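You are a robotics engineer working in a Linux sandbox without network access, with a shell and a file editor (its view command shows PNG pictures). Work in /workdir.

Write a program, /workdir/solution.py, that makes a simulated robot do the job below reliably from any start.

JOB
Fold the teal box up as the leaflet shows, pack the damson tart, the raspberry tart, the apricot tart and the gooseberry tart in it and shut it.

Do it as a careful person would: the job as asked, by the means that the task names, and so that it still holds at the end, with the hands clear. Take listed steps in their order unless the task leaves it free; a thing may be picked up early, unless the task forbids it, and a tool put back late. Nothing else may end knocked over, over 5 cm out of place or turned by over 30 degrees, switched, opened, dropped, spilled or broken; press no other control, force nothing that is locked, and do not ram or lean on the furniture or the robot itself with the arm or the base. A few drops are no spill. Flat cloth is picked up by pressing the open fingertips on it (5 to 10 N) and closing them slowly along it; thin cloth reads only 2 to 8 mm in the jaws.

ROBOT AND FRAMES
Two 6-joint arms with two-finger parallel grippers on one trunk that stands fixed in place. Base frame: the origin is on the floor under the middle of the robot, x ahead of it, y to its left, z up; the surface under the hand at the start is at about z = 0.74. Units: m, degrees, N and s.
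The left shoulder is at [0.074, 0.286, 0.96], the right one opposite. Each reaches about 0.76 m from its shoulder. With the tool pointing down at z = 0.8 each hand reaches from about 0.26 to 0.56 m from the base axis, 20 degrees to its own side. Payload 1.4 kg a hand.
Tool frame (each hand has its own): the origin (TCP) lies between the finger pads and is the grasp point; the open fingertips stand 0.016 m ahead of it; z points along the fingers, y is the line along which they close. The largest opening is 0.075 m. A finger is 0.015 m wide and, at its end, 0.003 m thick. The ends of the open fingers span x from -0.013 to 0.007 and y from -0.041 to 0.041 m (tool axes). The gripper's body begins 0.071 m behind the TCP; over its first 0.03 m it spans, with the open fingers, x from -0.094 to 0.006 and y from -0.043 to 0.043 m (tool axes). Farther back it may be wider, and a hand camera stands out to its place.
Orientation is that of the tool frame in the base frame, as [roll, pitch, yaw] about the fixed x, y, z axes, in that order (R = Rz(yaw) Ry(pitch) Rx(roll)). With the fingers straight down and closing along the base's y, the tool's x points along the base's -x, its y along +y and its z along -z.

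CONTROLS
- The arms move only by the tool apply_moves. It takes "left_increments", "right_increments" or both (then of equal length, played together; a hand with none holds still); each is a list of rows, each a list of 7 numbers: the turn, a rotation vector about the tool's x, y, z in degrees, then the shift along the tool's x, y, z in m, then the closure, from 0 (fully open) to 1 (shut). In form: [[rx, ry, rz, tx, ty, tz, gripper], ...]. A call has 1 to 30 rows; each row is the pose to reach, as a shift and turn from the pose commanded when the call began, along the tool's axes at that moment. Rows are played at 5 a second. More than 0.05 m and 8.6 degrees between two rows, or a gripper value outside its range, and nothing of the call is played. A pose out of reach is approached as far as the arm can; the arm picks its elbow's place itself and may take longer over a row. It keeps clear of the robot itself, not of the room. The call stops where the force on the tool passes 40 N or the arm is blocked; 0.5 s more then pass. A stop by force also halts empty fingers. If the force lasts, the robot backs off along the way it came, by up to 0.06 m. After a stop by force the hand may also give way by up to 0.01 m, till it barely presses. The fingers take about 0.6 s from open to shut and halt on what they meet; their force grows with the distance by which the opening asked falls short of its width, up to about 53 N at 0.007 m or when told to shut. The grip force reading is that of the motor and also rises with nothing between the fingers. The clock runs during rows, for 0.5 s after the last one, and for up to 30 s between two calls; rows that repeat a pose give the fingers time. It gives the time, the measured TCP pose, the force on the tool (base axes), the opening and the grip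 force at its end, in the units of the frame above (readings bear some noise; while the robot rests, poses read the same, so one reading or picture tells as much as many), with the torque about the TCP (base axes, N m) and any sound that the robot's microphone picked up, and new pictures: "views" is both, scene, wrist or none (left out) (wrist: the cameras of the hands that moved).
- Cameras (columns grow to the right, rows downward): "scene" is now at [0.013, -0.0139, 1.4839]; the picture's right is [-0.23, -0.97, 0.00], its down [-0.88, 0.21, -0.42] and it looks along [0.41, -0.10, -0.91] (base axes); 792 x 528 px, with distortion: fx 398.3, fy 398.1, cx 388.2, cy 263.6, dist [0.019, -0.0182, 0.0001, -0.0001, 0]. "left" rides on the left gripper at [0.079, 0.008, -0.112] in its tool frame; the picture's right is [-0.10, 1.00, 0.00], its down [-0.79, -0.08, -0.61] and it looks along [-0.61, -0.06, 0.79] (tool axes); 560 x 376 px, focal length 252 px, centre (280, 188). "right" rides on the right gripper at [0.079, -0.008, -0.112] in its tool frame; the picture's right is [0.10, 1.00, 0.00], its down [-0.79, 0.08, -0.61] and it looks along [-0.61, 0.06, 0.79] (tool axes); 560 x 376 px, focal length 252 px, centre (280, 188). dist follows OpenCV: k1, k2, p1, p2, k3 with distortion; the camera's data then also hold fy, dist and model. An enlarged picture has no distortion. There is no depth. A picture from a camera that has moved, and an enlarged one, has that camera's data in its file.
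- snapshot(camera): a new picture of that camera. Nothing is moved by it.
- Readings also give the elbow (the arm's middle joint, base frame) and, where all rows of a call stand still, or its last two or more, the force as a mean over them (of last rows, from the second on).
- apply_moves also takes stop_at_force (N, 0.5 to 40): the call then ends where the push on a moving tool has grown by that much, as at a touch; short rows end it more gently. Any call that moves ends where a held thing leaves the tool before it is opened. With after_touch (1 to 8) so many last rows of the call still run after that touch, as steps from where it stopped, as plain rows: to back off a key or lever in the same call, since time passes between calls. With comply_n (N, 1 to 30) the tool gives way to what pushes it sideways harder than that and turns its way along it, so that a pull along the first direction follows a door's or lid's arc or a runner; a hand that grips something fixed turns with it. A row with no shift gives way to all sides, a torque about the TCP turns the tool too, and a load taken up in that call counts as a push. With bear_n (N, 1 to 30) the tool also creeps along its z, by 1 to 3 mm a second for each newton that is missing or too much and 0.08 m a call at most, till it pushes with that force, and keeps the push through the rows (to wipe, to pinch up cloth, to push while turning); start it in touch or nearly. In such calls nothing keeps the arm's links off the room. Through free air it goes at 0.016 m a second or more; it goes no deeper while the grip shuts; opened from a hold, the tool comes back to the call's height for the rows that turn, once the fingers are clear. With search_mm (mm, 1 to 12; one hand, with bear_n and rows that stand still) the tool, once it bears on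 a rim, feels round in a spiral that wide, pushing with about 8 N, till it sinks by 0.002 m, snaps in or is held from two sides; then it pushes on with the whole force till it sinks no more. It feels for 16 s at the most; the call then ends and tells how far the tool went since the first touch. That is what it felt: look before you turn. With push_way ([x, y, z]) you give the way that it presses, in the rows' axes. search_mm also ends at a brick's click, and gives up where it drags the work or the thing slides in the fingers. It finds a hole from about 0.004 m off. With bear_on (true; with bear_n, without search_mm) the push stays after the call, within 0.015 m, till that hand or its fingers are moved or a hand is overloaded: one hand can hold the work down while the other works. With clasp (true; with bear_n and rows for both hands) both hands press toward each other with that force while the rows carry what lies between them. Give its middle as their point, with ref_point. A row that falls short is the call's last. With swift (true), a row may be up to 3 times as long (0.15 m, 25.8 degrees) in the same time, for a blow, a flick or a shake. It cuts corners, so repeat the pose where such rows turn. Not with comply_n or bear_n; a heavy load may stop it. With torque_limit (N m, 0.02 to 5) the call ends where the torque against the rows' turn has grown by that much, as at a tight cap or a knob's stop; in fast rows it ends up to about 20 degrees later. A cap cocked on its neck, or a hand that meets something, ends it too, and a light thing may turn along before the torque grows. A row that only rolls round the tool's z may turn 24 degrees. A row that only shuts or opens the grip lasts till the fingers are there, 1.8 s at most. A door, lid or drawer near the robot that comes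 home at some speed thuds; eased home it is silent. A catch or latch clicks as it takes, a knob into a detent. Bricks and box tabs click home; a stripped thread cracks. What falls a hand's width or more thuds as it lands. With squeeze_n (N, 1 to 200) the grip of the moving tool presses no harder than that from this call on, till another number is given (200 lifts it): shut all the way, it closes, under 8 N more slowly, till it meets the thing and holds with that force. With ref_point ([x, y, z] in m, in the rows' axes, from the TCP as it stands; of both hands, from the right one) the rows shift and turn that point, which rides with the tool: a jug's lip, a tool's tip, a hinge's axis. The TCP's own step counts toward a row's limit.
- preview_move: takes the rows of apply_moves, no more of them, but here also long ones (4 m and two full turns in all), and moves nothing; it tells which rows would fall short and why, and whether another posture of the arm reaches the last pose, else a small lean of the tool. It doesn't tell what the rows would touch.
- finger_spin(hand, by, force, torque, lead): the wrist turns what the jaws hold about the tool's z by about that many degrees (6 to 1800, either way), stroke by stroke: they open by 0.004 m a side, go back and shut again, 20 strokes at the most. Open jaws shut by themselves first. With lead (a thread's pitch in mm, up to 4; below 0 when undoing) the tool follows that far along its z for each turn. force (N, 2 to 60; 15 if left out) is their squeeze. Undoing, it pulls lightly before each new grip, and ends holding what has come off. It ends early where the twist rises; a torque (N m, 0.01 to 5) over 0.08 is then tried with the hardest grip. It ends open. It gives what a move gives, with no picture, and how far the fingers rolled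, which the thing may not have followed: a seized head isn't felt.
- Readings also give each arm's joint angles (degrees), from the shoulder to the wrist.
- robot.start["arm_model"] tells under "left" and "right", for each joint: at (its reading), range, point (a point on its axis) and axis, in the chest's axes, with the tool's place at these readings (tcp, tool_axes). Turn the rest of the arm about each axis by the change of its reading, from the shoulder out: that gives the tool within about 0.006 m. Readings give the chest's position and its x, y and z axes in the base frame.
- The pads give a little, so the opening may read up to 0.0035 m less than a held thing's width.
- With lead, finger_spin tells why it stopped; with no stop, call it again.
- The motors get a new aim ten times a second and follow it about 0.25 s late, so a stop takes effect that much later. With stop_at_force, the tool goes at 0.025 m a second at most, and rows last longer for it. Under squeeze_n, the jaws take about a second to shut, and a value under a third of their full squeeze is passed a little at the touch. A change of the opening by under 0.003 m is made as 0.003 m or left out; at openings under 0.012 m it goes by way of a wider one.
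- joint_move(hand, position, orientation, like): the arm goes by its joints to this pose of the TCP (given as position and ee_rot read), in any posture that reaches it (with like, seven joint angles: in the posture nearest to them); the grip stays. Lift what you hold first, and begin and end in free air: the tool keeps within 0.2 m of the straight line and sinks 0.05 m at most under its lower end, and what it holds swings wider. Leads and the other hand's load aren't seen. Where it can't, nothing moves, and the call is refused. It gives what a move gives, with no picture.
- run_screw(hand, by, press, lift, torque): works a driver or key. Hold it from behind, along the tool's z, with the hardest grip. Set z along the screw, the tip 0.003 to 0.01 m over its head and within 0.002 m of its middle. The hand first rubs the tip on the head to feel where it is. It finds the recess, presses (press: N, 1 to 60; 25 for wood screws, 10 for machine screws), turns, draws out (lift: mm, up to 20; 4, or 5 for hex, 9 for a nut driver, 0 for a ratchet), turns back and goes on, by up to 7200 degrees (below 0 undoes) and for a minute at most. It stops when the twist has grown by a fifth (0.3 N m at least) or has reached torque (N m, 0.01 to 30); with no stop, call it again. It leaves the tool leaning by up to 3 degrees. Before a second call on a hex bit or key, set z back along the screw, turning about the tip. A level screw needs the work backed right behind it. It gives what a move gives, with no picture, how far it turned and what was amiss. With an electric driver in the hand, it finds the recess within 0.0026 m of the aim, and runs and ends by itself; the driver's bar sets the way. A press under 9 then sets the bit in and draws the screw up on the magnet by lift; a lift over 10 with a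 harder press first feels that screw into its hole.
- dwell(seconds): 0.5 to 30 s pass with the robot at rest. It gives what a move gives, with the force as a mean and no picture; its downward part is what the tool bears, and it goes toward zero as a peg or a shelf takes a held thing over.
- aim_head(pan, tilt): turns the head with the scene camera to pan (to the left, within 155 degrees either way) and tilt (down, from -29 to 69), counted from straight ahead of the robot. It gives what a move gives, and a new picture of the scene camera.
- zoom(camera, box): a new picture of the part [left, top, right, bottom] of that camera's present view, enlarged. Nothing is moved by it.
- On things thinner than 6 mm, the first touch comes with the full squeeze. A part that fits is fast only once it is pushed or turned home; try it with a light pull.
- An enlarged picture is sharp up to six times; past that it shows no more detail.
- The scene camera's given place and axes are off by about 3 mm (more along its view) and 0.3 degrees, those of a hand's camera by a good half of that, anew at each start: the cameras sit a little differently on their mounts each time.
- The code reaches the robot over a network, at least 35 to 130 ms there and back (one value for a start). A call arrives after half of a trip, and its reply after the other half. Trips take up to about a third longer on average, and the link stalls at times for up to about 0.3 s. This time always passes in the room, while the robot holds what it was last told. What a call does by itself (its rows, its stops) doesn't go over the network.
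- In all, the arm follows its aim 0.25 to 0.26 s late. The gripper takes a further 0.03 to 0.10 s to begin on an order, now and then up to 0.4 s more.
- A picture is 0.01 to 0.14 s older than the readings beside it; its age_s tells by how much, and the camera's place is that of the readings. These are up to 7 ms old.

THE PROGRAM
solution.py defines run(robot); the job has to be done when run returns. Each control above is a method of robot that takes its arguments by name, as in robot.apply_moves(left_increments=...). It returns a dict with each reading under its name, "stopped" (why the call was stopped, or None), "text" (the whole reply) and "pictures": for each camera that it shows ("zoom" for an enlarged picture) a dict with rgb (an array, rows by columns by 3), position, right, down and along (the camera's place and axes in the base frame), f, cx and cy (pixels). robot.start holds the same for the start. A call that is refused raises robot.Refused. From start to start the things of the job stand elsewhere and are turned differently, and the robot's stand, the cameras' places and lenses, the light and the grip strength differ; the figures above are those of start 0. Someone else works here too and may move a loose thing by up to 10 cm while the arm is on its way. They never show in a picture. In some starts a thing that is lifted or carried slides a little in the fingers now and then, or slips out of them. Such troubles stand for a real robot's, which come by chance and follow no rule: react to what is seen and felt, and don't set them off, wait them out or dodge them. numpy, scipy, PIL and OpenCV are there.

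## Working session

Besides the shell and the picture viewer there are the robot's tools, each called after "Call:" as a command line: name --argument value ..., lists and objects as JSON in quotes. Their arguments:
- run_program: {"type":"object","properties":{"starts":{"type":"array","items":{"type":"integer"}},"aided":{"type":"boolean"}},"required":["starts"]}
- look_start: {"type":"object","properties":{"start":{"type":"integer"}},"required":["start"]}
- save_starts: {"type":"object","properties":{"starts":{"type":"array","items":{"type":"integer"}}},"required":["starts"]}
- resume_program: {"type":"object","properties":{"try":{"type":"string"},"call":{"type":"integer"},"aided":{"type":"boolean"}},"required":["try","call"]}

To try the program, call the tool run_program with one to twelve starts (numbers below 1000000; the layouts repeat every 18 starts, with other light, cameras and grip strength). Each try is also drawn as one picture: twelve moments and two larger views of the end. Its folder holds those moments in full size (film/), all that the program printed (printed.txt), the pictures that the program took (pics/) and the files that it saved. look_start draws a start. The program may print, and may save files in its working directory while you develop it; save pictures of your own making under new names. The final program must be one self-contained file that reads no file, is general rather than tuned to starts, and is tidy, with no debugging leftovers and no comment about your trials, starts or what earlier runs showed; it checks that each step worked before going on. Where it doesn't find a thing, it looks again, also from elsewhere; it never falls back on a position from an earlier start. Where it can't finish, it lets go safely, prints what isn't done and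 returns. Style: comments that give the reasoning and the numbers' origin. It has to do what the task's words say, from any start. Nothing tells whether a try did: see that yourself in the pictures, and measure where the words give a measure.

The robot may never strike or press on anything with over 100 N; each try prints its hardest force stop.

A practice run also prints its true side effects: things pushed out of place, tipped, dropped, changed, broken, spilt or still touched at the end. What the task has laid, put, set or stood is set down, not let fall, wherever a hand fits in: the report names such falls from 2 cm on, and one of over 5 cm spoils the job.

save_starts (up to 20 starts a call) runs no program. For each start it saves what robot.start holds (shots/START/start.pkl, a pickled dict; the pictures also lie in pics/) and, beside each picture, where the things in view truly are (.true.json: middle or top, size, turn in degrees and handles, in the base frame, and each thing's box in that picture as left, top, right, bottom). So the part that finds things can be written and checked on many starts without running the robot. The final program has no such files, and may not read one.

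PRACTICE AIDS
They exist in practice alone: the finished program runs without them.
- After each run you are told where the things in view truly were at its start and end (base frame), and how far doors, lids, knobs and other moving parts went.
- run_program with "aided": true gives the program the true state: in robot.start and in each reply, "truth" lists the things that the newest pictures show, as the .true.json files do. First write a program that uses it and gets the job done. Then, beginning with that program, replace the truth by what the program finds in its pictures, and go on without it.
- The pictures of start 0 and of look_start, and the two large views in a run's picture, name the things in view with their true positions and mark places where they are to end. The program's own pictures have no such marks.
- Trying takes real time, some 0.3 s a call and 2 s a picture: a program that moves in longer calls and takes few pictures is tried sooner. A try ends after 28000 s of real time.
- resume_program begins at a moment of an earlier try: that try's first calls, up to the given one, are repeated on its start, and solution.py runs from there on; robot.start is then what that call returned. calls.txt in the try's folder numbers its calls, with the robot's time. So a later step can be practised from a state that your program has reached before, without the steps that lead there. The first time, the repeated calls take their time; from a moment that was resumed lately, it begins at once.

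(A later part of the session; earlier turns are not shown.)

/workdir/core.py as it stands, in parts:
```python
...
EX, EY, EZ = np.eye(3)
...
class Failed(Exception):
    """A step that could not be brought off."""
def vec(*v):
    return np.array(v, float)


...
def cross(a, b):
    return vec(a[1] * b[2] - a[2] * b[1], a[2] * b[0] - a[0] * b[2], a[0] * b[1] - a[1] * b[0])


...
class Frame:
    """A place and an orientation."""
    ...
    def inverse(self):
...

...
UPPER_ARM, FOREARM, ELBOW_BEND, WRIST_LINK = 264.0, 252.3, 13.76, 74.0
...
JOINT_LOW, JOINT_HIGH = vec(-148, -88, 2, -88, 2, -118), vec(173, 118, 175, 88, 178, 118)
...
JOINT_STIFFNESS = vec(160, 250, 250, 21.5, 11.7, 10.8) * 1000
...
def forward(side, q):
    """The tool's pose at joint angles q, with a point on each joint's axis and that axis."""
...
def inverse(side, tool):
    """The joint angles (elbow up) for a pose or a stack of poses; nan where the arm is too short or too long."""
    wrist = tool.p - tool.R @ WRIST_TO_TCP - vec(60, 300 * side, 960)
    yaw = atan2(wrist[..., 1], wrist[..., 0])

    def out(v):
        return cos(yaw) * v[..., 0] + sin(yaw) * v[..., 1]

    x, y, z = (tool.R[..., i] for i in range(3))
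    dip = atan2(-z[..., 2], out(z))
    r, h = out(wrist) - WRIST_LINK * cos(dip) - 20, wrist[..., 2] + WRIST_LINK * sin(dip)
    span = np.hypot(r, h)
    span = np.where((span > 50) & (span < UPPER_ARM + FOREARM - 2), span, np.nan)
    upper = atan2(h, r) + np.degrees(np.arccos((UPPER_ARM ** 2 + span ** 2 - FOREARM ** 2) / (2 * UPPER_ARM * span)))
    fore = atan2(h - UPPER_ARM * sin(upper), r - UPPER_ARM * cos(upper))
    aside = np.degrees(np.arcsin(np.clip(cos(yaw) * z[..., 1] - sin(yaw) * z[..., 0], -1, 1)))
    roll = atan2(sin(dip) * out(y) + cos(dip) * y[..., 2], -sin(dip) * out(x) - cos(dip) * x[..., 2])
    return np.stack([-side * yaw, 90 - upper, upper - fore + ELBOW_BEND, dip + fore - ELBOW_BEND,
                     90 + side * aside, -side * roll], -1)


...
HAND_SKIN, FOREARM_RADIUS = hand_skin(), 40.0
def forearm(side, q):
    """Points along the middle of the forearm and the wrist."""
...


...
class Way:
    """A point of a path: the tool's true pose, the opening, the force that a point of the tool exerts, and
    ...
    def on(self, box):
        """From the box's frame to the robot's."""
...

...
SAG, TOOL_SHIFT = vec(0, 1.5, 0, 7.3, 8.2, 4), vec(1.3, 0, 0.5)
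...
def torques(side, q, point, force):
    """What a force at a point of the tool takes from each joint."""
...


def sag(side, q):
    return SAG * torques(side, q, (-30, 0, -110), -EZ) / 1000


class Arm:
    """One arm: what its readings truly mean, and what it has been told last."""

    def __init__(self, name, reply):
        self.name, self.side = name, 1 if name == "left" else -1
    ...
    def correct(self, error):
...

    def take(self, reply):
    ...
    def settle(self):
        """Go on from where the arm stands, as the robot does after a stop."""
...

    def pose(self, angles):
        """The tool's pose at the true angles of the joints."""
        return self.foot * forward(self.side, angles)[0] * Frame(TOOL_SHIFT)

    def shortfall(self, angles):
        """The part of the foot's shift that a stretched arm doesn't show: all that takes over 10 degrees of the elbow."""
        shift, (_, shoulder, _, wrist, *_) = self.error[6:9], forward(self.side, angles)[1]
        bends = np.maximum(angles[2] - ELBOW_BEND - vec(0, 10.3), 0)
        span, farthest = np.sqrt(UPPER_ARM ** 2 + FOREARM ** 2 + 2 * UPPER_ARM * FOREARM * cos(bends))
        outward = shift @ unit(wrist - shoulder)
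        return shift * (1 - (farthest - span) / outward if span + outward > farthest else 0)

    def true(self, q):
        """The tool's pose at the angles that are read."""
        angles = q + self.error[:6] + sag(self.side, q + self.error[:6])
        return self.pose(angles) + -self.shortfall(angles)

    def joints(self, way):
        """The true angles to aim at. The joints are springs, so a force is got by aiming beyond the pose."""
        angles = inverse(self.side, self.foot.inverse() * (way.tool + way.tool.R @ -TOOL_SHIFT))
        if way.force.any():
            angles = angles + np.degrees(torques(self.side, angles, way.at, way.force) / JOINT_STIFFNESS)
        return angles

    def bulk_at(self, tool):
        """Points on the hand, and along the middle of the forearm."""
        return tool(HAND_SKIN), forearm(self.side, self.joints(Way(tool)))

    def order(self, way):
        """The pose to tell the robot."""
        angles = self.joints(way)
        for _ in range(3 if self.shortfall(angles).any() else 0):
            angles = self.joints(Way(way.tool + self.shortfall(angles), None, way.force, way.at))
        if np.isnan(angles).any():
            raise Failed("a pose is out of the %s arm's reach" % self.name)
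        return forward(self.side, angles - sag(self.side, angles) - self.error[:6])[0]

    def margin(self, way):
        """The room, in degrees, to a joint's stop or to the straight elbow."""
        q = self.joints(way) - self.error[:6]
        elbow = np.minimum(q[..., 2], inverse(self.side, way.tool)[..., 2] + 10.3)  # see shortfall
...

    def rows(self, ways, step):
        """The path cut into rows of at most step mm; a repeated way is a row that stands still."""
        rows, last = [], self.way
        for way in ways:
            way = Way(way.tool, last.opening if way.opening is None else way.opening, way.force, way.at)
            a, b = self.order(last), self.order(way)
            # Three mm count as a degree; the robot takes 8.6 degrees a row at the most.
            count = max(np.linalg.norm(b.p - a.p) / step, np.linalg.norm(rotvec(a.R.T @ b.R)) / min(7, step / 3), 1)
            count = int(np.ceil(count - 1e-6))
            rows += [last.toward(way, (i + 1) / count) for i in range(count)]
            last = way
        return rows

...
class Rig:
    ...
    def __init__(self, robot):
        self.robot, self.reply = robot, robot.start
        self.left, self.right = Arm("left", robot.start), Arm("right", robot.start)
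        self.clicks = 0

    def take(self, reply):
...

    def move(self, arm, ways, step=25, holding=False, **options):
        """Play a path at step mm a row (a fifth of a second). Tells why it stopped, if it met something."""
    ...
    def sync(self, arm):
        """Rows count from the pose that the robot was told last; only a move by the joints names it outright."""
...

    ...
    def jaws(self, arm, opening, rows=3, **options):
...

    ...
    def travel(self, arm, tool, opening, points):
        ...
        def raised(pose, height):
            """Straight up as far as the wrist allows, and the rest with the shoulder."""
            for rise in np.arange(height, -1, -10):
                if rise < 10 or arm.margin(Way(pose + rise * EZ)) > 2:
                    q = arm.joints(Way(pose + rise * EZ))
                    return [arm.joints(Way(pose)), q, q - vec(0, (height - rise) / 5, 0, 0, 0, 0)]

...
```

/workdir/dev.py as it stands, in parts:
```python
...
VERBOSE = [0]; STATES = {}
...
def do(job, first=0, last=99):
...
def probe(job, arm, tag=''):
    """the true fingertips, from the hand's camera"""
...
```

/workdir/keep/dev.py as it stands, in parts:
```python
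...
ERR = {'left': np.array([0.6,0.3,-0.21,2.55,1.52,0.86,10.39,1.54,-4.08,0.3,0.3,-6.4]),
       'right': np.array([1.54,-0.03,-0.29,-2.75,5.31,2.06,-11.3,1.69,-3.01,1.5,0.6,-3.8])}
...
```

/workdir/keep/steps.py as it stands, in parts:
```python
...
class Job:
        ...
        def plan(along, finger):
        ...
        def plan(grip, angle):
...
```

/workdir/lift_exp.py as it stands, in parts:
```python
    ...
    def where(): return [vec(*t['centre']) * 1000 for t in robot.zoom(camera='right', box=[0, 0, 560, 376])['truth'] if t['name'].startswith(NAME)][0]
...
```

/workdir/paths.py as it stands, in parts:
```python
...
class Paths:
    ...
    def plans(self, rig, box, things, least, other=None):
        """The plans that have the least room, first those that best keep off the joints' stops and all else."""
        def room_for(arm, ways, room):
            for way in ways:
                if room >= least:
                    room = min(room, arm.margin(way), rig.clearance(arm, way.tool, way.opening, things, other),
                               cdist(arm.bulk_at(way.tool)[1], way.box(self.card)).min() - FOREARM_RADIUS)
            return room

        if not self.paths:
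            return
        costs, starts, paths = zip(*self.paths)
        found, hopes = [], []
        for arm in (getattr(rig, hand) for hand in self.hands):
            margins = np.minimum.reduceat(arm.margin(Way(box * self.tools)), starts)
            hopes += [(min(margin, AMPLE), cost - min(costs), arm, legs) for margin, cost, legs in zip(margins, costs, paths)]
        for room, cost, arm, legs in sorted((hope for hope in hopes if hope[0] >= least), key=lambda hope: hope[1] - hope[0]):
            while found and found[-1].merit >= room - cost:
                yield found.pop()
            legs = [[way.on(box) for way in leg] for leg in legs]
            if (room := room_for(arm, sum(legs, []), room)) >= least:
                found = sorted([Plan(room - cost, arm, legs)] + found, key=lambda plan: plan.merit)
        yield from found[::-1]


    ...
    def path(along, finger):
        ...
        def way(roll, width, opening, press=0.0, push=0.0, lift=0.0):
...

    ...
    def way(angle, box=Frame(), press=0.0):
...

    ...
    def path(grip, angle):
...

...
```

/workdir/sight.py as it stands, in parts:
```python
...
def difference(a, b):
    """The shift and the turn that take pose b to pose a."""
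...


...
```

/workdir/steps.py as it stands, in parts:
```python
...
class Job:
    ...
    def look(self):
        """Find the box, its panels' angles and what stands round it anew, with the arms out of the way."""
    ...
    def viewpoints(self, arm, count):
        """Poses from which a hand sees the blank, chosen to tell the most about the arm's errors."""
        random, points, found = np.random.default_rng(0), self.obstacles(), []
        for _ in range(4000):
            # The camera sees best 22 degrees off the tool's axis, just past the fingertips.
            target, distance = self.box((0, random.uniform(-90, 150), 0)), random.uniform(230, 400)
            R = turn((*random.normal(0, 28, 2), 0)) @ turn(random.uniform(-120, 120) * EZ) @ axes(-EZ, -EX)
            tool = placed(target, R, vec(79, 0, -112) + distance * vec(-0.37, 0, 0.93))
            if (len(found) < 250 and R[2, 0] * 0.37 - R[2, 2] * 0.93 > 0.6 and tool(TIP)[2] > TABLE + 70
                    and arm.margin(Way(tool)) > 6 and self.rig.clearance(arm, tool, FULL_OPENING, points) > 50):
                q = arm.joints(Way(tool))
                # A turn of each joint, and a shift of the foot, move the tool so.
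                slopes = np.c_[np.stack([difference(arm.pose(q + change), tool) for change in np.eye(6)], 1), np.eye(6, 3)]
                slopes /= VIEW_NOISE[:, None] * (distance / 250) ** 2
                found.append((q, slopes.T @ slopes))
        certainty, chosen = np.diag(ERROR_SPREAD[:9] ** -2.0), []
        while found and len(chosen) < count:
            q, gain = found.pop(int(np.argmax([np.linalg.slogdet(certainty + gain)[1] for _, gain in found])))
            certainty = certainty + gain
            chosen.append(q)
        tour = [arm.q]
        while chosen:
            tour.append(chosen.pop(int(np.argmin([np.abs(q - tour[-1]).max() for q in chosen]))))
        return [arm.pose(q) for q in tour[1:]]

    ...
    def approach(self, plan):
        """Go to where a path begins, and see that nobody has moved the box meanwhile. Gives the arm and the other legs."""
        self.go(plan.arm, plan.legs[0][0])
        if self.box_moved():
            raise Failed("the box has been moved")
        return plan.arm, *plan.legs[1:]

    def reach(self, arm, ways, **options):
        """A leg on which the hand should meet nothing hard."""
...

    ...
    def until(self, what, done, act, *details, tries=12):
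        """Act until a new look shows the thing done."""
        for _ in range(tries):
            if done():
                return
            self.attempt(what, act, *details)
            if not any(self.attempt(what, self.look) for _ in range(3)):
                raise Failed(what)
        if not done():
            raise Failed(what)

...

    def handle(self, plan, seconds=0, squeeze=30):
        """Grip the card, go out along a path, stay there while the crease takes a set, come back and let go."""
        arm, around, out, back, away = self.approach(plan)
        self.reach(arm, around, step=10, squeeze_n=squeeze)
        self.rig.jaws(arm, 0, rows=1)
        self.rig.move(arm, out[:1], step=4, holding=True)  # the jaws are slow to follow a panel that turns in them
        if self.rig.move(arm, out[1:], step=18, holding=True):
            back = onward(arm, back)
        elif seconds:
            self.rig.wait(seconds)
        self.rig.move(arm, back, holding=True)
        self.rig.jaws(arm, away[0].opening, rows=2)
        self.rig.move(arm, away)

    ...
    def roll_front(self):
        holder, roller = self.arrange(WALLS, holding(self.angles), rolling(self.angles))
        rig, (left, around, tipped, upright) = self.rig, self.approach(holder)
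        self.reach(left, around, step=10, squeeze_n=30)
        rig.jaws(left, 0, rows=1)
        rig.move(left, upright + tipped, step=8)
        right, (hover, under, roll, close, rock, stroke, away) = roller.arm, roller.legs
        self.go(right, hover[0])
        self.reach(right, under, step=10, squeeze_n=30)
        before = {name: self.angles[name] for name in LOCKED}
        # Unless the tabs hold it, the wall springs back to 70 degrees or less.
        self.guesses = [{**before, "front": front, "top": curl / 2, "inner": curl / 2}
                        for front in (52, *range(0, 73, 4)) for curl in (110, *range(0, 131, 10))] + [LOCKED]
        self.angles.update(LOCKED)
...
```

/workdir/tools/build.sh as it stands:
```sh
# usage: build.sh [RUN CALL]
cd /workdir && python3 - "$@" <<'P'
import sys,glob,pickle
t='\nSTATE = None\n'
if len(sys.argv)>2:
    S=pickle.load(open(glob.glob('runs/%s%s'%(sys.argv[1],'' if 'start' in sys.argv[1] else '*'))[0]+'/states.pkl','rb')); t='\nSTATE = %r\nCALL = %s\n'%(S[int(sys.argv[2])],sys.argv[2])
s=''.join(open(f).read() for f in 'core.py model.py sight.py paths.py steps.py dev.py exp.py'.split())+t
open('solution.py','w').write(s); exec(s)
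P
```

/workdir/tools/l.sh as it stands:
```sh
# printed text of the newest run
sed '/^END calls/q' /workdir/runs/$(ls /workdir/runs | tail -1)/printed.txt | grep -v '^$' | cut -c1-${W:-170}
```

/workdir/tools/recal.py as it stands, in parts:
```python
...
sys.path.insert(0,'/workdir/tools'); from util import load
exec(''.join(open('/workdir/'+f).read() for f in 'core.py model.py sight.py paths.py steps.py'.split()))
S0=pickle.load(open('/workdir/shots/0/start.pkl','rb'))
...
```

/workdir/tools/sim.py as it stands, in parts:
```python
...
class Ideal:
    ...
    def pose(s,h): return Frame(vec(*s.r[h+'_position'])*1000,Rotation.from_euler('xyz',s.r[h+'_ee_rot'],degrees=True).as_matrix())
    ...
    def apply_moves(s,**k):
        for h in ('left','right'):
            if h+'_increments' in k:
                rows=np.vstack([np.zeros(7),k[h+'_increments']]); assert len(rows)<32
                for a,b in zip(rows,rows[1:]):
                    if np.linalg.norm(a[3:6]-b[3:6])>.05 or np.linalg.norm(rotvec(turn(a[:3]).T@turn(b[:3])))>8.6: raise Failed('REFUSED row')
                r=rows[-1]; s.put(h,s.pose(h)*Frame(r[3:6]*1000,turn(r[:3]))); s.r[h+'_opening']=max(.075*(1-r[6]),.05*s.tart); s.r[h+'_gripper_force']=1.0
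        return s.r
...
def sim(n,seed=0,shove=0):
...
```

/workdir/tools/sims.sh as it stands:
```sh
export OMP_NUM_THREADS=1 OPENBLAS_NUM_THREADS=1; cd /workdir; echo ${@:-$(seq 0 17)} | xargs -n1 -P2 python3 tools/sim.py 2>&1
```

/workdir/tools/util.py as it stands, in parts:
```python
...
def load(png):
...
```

```bash
cd /workdir && export OMP_NUM_THREADS=1 OPENBLAS_NUM_THREADS=1
python3 - <<'E'
import re,sys
sys.path.insert(0,'tools'); from sub import sub
s=open('core.py').read()
a=s.index("    def pose(self, angles):"); b=s.index("    def rows(self, ways, step):")
s=s[:a]+'''    def pose(self, angles):
        """The tool's pose at some angles of the joints, with the foot's error."""
        return self.foot * forward(self.side, angles)[0] * Frame(TOOL_SHIFT)

    def joints(self, tool):
        """The reverse of that."""
        return inverse(self.side, self.foot.inverse() * (tool + tool.R @ -TOOL_SHIFT))

    def bulk_at(self, tool):
        """Points on the hand, and along the middle of the forearm."""
        return tool(HAND_SKIN), forearm(self.side, self.joints(tool))

    def unread(self, q):
        """All the errors, as what the joints have beyond the angles that are read."""
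        tool, points, directions = forward(self.side, q)
        slopes = np.c_[np.radians(np.cross(directions, tool.p - points)), directions].T
        turns = np.linalg.lstsq(slopes, (*self.foot(tool.p) - tool.p, *self.error[9:11], 0), rcond=None)[0]
        return self.error[:6] + sag(self.side, q + self.error[:6]) + bounded(turns)

    def true(self, q):
        """The tool's pose at the angles that are read."""
        return forward(self.side, q + self.unread(q))[0] * Frame(TOOL_SHIFT)

    def aim(self, way):
        """The true angles at a way, and how far beyond them to aim for its force: the joints are springs."""
        angles = inverse(self.side, way.tool + way.tool.R @ -TOOL_SHIFT)
        return angles, way.force.any() and np.degrees(torques(self.side, angles, way.at, way.force) / JOINT_STIFFNESS)

    def order(self, way):
        """The pose to tell the robot."""
        q = angles = sum(self.aim(way))
        if np.isnan(angles).any():
            raise Failed("a pose is out of the %s arm's reach" % self.name)
        for _ in range(6):
            q = angles - self.unread(q)
        return forward(self.side, q)[0]

    def margin(self, way):
        """The room, in degrees, to a joint's stop or to the straight elbow."""
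        angles, beyond = self.aim(way)
        q = angles + beyond - bounded(angles - self.joints(way.tool)) - self.error[:6]
        room = np.minimum(np.minimum(q - JOINT_LOW, JOINT_HIGH - q).min(-1), (q[..., 2] - ELBOW_BEND - 12) / 2)
        return np.where(np.isnan(room), -90.0, room)

'''+s[b:]
s=s.replace("arm.joints(Way(pose + rise * EZ))","arm.joints(pose + rise * EZ)")
s=re.sub(r"arm\.joints\(Way\((\w+)\)\)",r"arm.joints(\1)",s)
open('core.py','w').write(s)
sub('steps.py',"arm.joints(Way(tool))","arm.joints(tool)")
sub('core.py','''    return SAG * torques(side, q, (-30, 0, -110), -EZ) / 1000
''','''    return SAG * torques(side, q, (-30, 0, -110), -EZ) / 1000


def bounded(turns):
    """The foot's error shows only as far as 11 degrees of the joints can make it: not in full near a straight elbow or wrist."""
    return turns / np.maximum(np.linalg.norm(turns, axis=-1, keepdims=True) / 11.3, 1)
''')
sub('core.py',"span = np.where((span > 50) & (span < UPPER_ARM + FOREARM - 2), span, np.nan)","span = np.where((span > 50) & (span < UPPER_ARM + FOREARM + 3), np.minimum(span, UPPER_ARM + FOREARM - 0.01), np.nan)")
sub('core.py',"        self.clicks = 0\n","        self.clicks, self.tried = 0, []\n")
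sub('paths.py','''            legs = [[way.on(box) for way in leg] for leg in legs]
''','''            legs = [[way.on(box) for way in leg] for leg in legs]
            # A path that has failed twice makes way for others.
            failures = sum(np.abs(difference(legs[1][0].tool, tool) / (25, 25, 25, 8, 8, 8)).max() < 1 for tool in rig.tried)
            cost += 2 * max(failures - 1, 0)
''')
sub('steps.py','''            raise Failed("the box has been moved")
''','''            raise Failed("the box has been moved")
        self.rig.tried.append(plan.legs[1][0].tool)
''')
sub('steps.py','''        """Act until a new look shows the thing done."""
''','''        """Act until a new look shows the thing done."""
        self.rig.tried = []
''')
sub('steps.py','''        self.reach(arm, around, step=10, squeeze_n=squeeze)
        self.rig.jaws(arm, 0, rows=1)
        self.rig.move(arm, out[:1]''','''        self.grip_card(arm, around, squeeze)
        self.rig.move(arm, out[:1]''')
sub('steps.py','''        self.reach(left, around, step=10, squeeze_n=30)
        rig.jaws(left, 0, rows=1)
''','''        self.grip_card(left, around, 30)
''')
sub('steps.py','''    def handle(self, plan''','''    def grip_card(self, arm, around, squeeze):
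        self.reach(arm, around, step=10, squeeze_n=squeeze)
        self.rig.jaws(arm, 0, rows=1)
        if arm.opening < 0.8:  # on the card the jaws read 2 mm
            raise Failed("the %s hand missed the card" % arm.name)

    def handle(self, plan''')
sub('tools/sim.py',"max(.075*(1-r[6]),.05*s.tart)","max(.075*(1-r[6]),.05*s.tart,.002)")
E
grep -n "def difference" *.py | grep -v solution; cat > /tmp/t3.py <<'E'
import pickle,time
exec(''.join(open('/workdir/'+f).read() for f in 'core.py model.py sight.py'.split()))
np.set_printoptions(precision=2, suppress=True, linewidth=200)
S0=pickle.load(open('/workdir/shots/0/start.pkl','rb')); E=pickle.load(open('/workdir/tools/errors.pkl','rb')); rnd=np.random.default_rng(0)
for key in ((6,'left'),(3,'right'),(2,'left'),(16,'left')):
    arm=Arm(key[1],S0); arm.correct(vec(*E[key])); W=[]; t=time.time()
    while len(W)<400:
        q=rnd.uniform(vec(-100,0,26,-80,4,-110),vec(70,90,150,88,176,110)); T=arm.true(q)
        if np.abs(inverse(arm.side,T)-q).max()>25 or not arm.margin(Way(T))>0: continue
        d=difference(arm.true(inverse(arm.side,arm.order(Way(T)))),T); m=min((q-JOINT_LOW).min(),(JOINT_HIGH-q).min(),(q[2]-ELBOW_BEND-12)/2)
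        W.append((np.linalg.norm(d[:3]),np.linalg.norm(d[3:]),min(arm.margin(Way(T)),8)-min(m,8),*q))
    W=np.array(W); print(key,np.percentile(W[:,:3],(0,50,95,100),axis=0).T.ravel(),W[W[:,0].argmax(),3:].round(),'%.1f'%(time.time()-t))
E
python3 /tmp/t3.py
```

```text
sight.py:415:def difference(a, b):
(6, 'left') [ 0.    0.    0.    7.4   0.    0.    0.    0.05 -3.01  0.    0.51  4.04] [-76.  17.  28.  36. 174. -90.] 0.9
(3, 'right') [ 0.    0.    0.    0.02  0.    0.    0.    0.   -0.48  0.    0.54  1.93] [-62.  65.  30. -76.  63.  10.] 0.9
(2, 'left') [ 0.    0.    0.    0.02  0.    0.    0.    0.   -0.51  0.    0.5   1.1 ] [-36.  75.  29.  84.  58. -60.] 0.9
(16, 'left') [ 0.    0.    0.    0.05  0.    0.    0.    0.01 -1.14  0.    0.65  2.92] [-57.  88. 135.  32. 175.  56.] 0.9
```

```bash
cd /workdir && export OMP_NUM_THREADS=1 OPENBLAS_NUM_THREADS=1 && cat > exp.py <<'E'
def main(job):
    job.look(); VERBOSE[0] = 1; rig = job.rig
    job.left.correct(vec(*ERR)); job.left.take(rig.reply); job.left.settle(); rig.sync(job.left)
    grip = job.grip_card
    def gripped(arm, *a): grip(arm, *a); print(arm.q); probe(job, arm)
    job.grip_card = gripped
    do(job, 13, 14)
E
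python3 - <<'E' >> exp.py
import sys; sys.path.insert(0,'/tmp'); sys.argv=['x']; from t import *
print('ERR =', fit(('116_start114','left'),Arm.true)[1].round(2).tolist())
E
tail -1 exp.py; sh tools/build.sh 116_start114 459; timeout 570 sh tools/sims.sh 6 16 3 7 | cut -c1-600
```

```text
ERR = [0.03, 0.4, 0.34, 6.68, 0.71, -0.01, 31.08, -6.76, -5.85, -0.33, -1.22]
16  26s |sideL l8 >(400 240 20) l6 l7 |sideR l8 >(343 218 25) l2 l7 |fearL >(360 240 10) l8 |fearR >(362 260 5) l5 |front l8,r4 l8 |bearR r6,l6 |bearL r6,l8 |wingL l8 |wingR l8 |back >(359 243 14) l3 |wingR >(308 400 -25) l3 |wingL l6 |flap >(422 142 15) l6 |damso r0 |raspb r2 |apric r2 |goose r2 |lid r7,l8
6  28s |sideL l7 NO ~(395 220 -36) l6 l7 |sideR l8 >(342 220 25) l3 l7 |fearL >(360 241 11) l8 |fearR >(358 241 6) l5 |front l8,r4 l8 |bearR r6,l6 |bearL r6,l8 |wingL l7 |wingR l8 |back l6 |wingR l3 |wingL >(310 399 -26) l6 |flap >(418 140 14) l6 |damso r2 |raspb r2 |apric r2 |goose r2 |lid r8,l8
7  31s |sideL ~(423 169 -16) l8 l6 >(358 239 10) l6 |sideR l8 >(362 180 35) l3 l6 |fearL >(361 240 10) l8 |fearR l6 |front l8,r4 l8 |bearR r6,l6 |bearL r6,l8 |wingL l8 |wingR l8 |back l4 |wingR >(330 401 -24) l3 |wingL >(445 210 21) >(501 132 40) l3 |flap l7 |damso >(420 120 14) r3 |raspb r3 |apric r3 |goose r3 |lid r8,l8
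3  73s |sideL ~(437 296 -12) l8 l8 >(359 239 10) l5 |sideR l8 >(382 200 44) l5 l6 |fearL >(362 241 10) l8 |fearR >(361 241 5) l6 |front l8,r4 l8 |bearR r6,l6 |bearL r6,l8 |wingL l8 |wingR l8 |back l6 |wingR >(347 360 -15) l2 |wingL >(497 213 31) >(541 169 43) >(555 158 48) l6 |flap l8 |damso NO >(428 119 15) r2 |raspb r2 |apric r2 |goose r2 |lid r7,l8
```

Call:
resume_program --try "116_start114" --call 459 --aided true

```text
start 114: the program ran to its end; ended at 1208 s after 23 calls; force stops 0; side effects: none; picture: runs/119_start114/film.png
truly, at the start (base frame, m): teal box middle [0.347, 0.221, 0.741], turned -36.0 degrees; damson tart middle [0.572, -0.27, 0.761], turned 91.0 degrees; teal box inside top [0.348, 0.222, 0.743], turned -36.0 degrees; raspberry tart middle [0.57, -0.186, 0.761], turned 114.0 degrees; apricot tart middle [0.482, -0.272, 0.761], turned 137.0 degrees; gooseberry tart middle [0.48, -0.188, 0.761], turned 160.0 degrees; teal box front wall middle [0.282, 0.132, 0.741], turned to -0.0 degrees (shut 90.0, open 0.0); teal box right front ear middle [0.366, 0.068, 0.741], turned to -0.0 degrees (shut 90.0, open 0.0); teal box wall top middle [0.265, 0.109, 0.741], turned to -0.0 degrees (shut 90.0, open 0.0); teal box inner wall middle [0.249, 0.088, 0.741], turned to 0.0 degrees (shut 90.0, open 0.0); teal box right side middle [0.432, 0.158, 0.741], turned to 0.0 degrees (shut 90.0, open 0.0); teal box left front ear middle [0.195, 0.193, 0.741], turned to -0.0 degrees (shut 90.0, open 0.0); teal box left side middle [0.262, 0.283, 0.741], turned to 0.0 degrees (shut 90.0, open 0.0); teal box back wall middle [0.413, 0.31, 0.741], turned to -0.0 degrees (shut 90.0, open 0.0); teal box right back ear middle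 [0.497, 0.247, 0.741], turned to 0.0 degrees (shut 90.0, open 0.0); teal box left back ear middle [0.327, 0.372, 0.741], turned to 0.0 degrees (shut 90.0, open 0.0)
truly, at the end (base frame, m): teal box middle [0.307, 0.397, 0.741], turned -24.0 degrees; damson tart middle [0.572, -0.27, 0.761], turned 91.0 degrees; teal box inside top [0.307, 0.399, 0.743], turned -24.0 degrees; raspberry tart middle [0.57, -0.186, 0.761], turned 114.0 degrees; apricot tart middle [0.482, -0.272, 0.761], turned 137.0 degrees; gooseberry tart middle [0.48, -0.188, 0.761], turned 160.0 degrees; teal box left lid wing middle [0.315, 0.607, 0.821], turned to 85.2 degrees (shut 90.0, open 0.0); teal box lid flap middle [0.426, 0.661, 0.85], turned to 1.4 degrees (shut 90.0, open 0.0); teal box lid middle [0.389, 0.58, 0.803], turned to -1.7 degrees (shut 90.0, open 0.0); teal box left back ear middle [0.292, 0.497, 0.766], turned to 87.2 degrees (shut 90.0, open 0.0); teal box left side middle [0.232, 0.431, 0.766], turned to 89.3 degrees (shut 90.0, open 0.0); teal box back wall middle [0.351, 0.495, 0.753], turned to 29.4 degrees (shut 90.0, open 0.0); teal box right lid wing middle [0.458, 0.542, 0.821], turned to 86.2 degrees (shut 90.0, open 0.0); teal box right back ear middle [0.391, 0.451, 0.766], turned to 87.7 degrees (shut 90.0, open 0.0); teal box wall top middle [0.272, 0.321, 0.79], turned to 87.1 degrees (shut 90.0, open 0.0); teal box inner wall middle [0.274, 0.324, 0.766], turned to 92.0 degrees (shut 90.0, open 0.0)
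truly, parts that move: teal box front wall turns from 90 (shut) to 0 (open) degrees: -0 at the start, -0 to 89.4 on the way, 89.4 at the end; teal box right front ear turns from 90 (shut) to 0 (open) degrees: -0 at the start, -0 to -0 on the way, -0 at the end; teal box wall top turns from 90 (shut) to 0 (open) degrees: -0 at the start, -0 to 87.1 on the way, 87.1 at the end; teal box inner wall turns from 90 (shut) to 0 (open) degrees: 0 at the start, 0 to 92 on the way, 92 at the end; teal box right side turns from 90 (shut) to 0 (open) degrees: 0 at the start, 0 to 89.7 on the way, 89.7 at the end; teal box left front ear turns from 90 (shut) to 0 (open) degrees: -0 at the start, -0 to -0 on the way, -0 at the end; teal box left side turns from 90 (shut) to 0 (open) degrees: 0 at the start, 0 to 89.3 on the way, 89.3 at the end; teal box back wall turns from 90 (shut) to 0 (open) degrees: -0 at the start, -0 to 29.8 on the way, 29.4 at the end






























































































































































































































































































































































































































































































































































































































































































































































































































































































































































































































































































































































































































































































































































































































































































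





































































































































































































































































































































































































































































































































































































































































































































































































































































































































































































































































#482 s94 (310 394 -24) wingL=85
```

```bash
cd /workdir && export OMP_NUM_THREADS=1 OPENBLAS_NUM_THREADS=1 && sh tools/l.sh | grep -A1 "^\[" | cut -c1-200; timeout 570 sh tools/sims.sh 0 1 2 4 5 8 9 10 11 12 13 14 15 17 | sed 's/|fearL.*|back/.../' | cut -c1-400
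```

```text
[-81.2  41.8 127.8 -48.7  16.8  16.6]
  probe  cam [-92.  206.   69.2] [-91.  205.   71.1] read [-97.5 210.2  70.7] [-96.5 209.3  72.5] plan [-97.4 210.7  69.2] [-96.4 209.7  71.1] o2.3 [10.7  1.7]
1  21s |sideL l8 l8 >(360 239 10) l6 |sideR l8 >(342 202 30) l3 l7 ... l4 |wingR >(310 399 -25) l4 |wingL l6 |flap >(421 141 15) l6 |damso r1 |raspb r2 |apric r2 |goose r2 |lid r7,l8
2  19s |sideL l8 l7 l6 |sideR l5 >(341 201 31) l5 l7 ... l3 |wingR >(310 400 -25) l4 |wingL l6 |flap >(422 141 15) l6 |damso r1 |raspb r1 |apric r1 |goose r1 |lid r7,l8
0  46s |sideL l8 >(400 241 15) l5 l5 |sideR >(360 241 10) l8 >(349 239 45) l5 l5 ... l4 |wingR >(280 383 -16) l0 |wingL l5 |flap >(420 138 14) l6 |damso r1 |raspb r2 |apric r2 |goose r2 |lid r7,l8
5  25s |sideL l8 l7 >(358 239 10) l6 |sideR l8 >(330 218 25) l3 l7 ... l6 |wingR >(311 399 -25) l4 |wingL l6 |flap >(420 140 15) l6 |damso r1 |raspb r2 |apric r2 |goose r2 |lid r7,l8
4  51s |sideL l3 NO ~(380 295 14) >(398 241 14) l1 l4 |sideR >(362 239 10) l8 >(331 221 40) l4 l6 ... l4 |wingR >(279 422 -10) l1 |wingL >(300 403 -25) l5 |flap >(418 137 15) l6 |damso r1 |raspb r2 |apric r2 |goose r3 |lid r7,l8
8  26s |sideL l8 >(401 240 15) l5 l7 |sideR l8 >(342 220 31) l5 l7 ... l6 |wingR >(312 398 -25) l4 |wingL l6 |flap >(423 140 15) l6 |damso r1 |raspb r1 |apric r1 |goose r1 |lid r8,l8
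9  32s |sideL l7 NO ~(397 188 35) l6 l5 |sideR l8 >(348 179 35) l4 l6 ... >(360 241 14) l5 |wingR >(299 399 -25) l4 |wingL l6 |flap >(418 140 15) l6 |damso r2 |raspb r2 |apric r2 |goose r2 |lid r7,l8
10  29s |sideL ~(371 326 18) l8 >(401 202 20) l6 l6 |sideR l7 >(350 221 35) l3 l6 ... >(360 239 15) l5 |wingR >(299 400 -25) l3 |wingL l6 |flap >(420 141 15) l6 |damso r2 |raspb r2 |apric r2 |goose r3 |lid r7,l8
12  23s |sideL l8 l8 >(360 279 10) l6 |sideR l8 >(349 258 50) l6 l7 ... l2 |wingR >(310 401 -20) l3 |wingL >(339 398 -46) l4 |flap >(420 202 15) l6 |damso r-0 |raspb r1 |apric l3 |goose l6 |lid r7,l7
11  27s |sideL l8 NO ~(393 268 -15) l-0 >(361 240 10) l5 |sideR l8 >(341 201 35) l3 l7 ... l6 |wingR >(310 401 -30) l3 |wingL >(302 401 -24) l6 |flap >(420 139 16) l5 |damso r2 |raspb r2 |apric r2 |goose r3 |lid r8,l8
14  20s |sideL l8 l8 >(361 238 10) l6 |sideR l8 >(341 219 31) l5 l7 ... l6 |wingR >(310 380 -20) l4 |wingL l6 |flap >(420 138 15) l6 |damso r2 |raspb r2 |apric r2 |goose r2 |lid r8,l8
13  28s |sideL l8 l6 l5 |sideR >(360 242 10) l8 >(339 199 31) l4 l6 ... l5 |wingR >(302 401 -20) l2 |wingL >(318 380 -19) l6 |flap >(420 140 15) l6 |damso r1 |raspb r2 |apric r2 |goose r2 |lid r8,l8
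15  25s |sideL ~(401 232 -5) l8 >(399 240 20) l6 l5 |sideR l8 >(327 201 35) l6 l7 ... l5 |wingR >(302 379 -26) l2 |wingL l6 |flap >(421 140 14) l6 |damso r1 |raspb r2 |apric r2 |goose r2 |lid r8,l7
17  20s |sideL l8 l8 >(356 242 9) l6 |sideR l8 >(340 199 30) l4 l7 ... l4 |wingR >(308 400 -25) l4 |wingL l6 |flap >(418 141 14) l6 |damso r2 |raspb r2 |apric r2 |goose r2 |lid r8,l8
```

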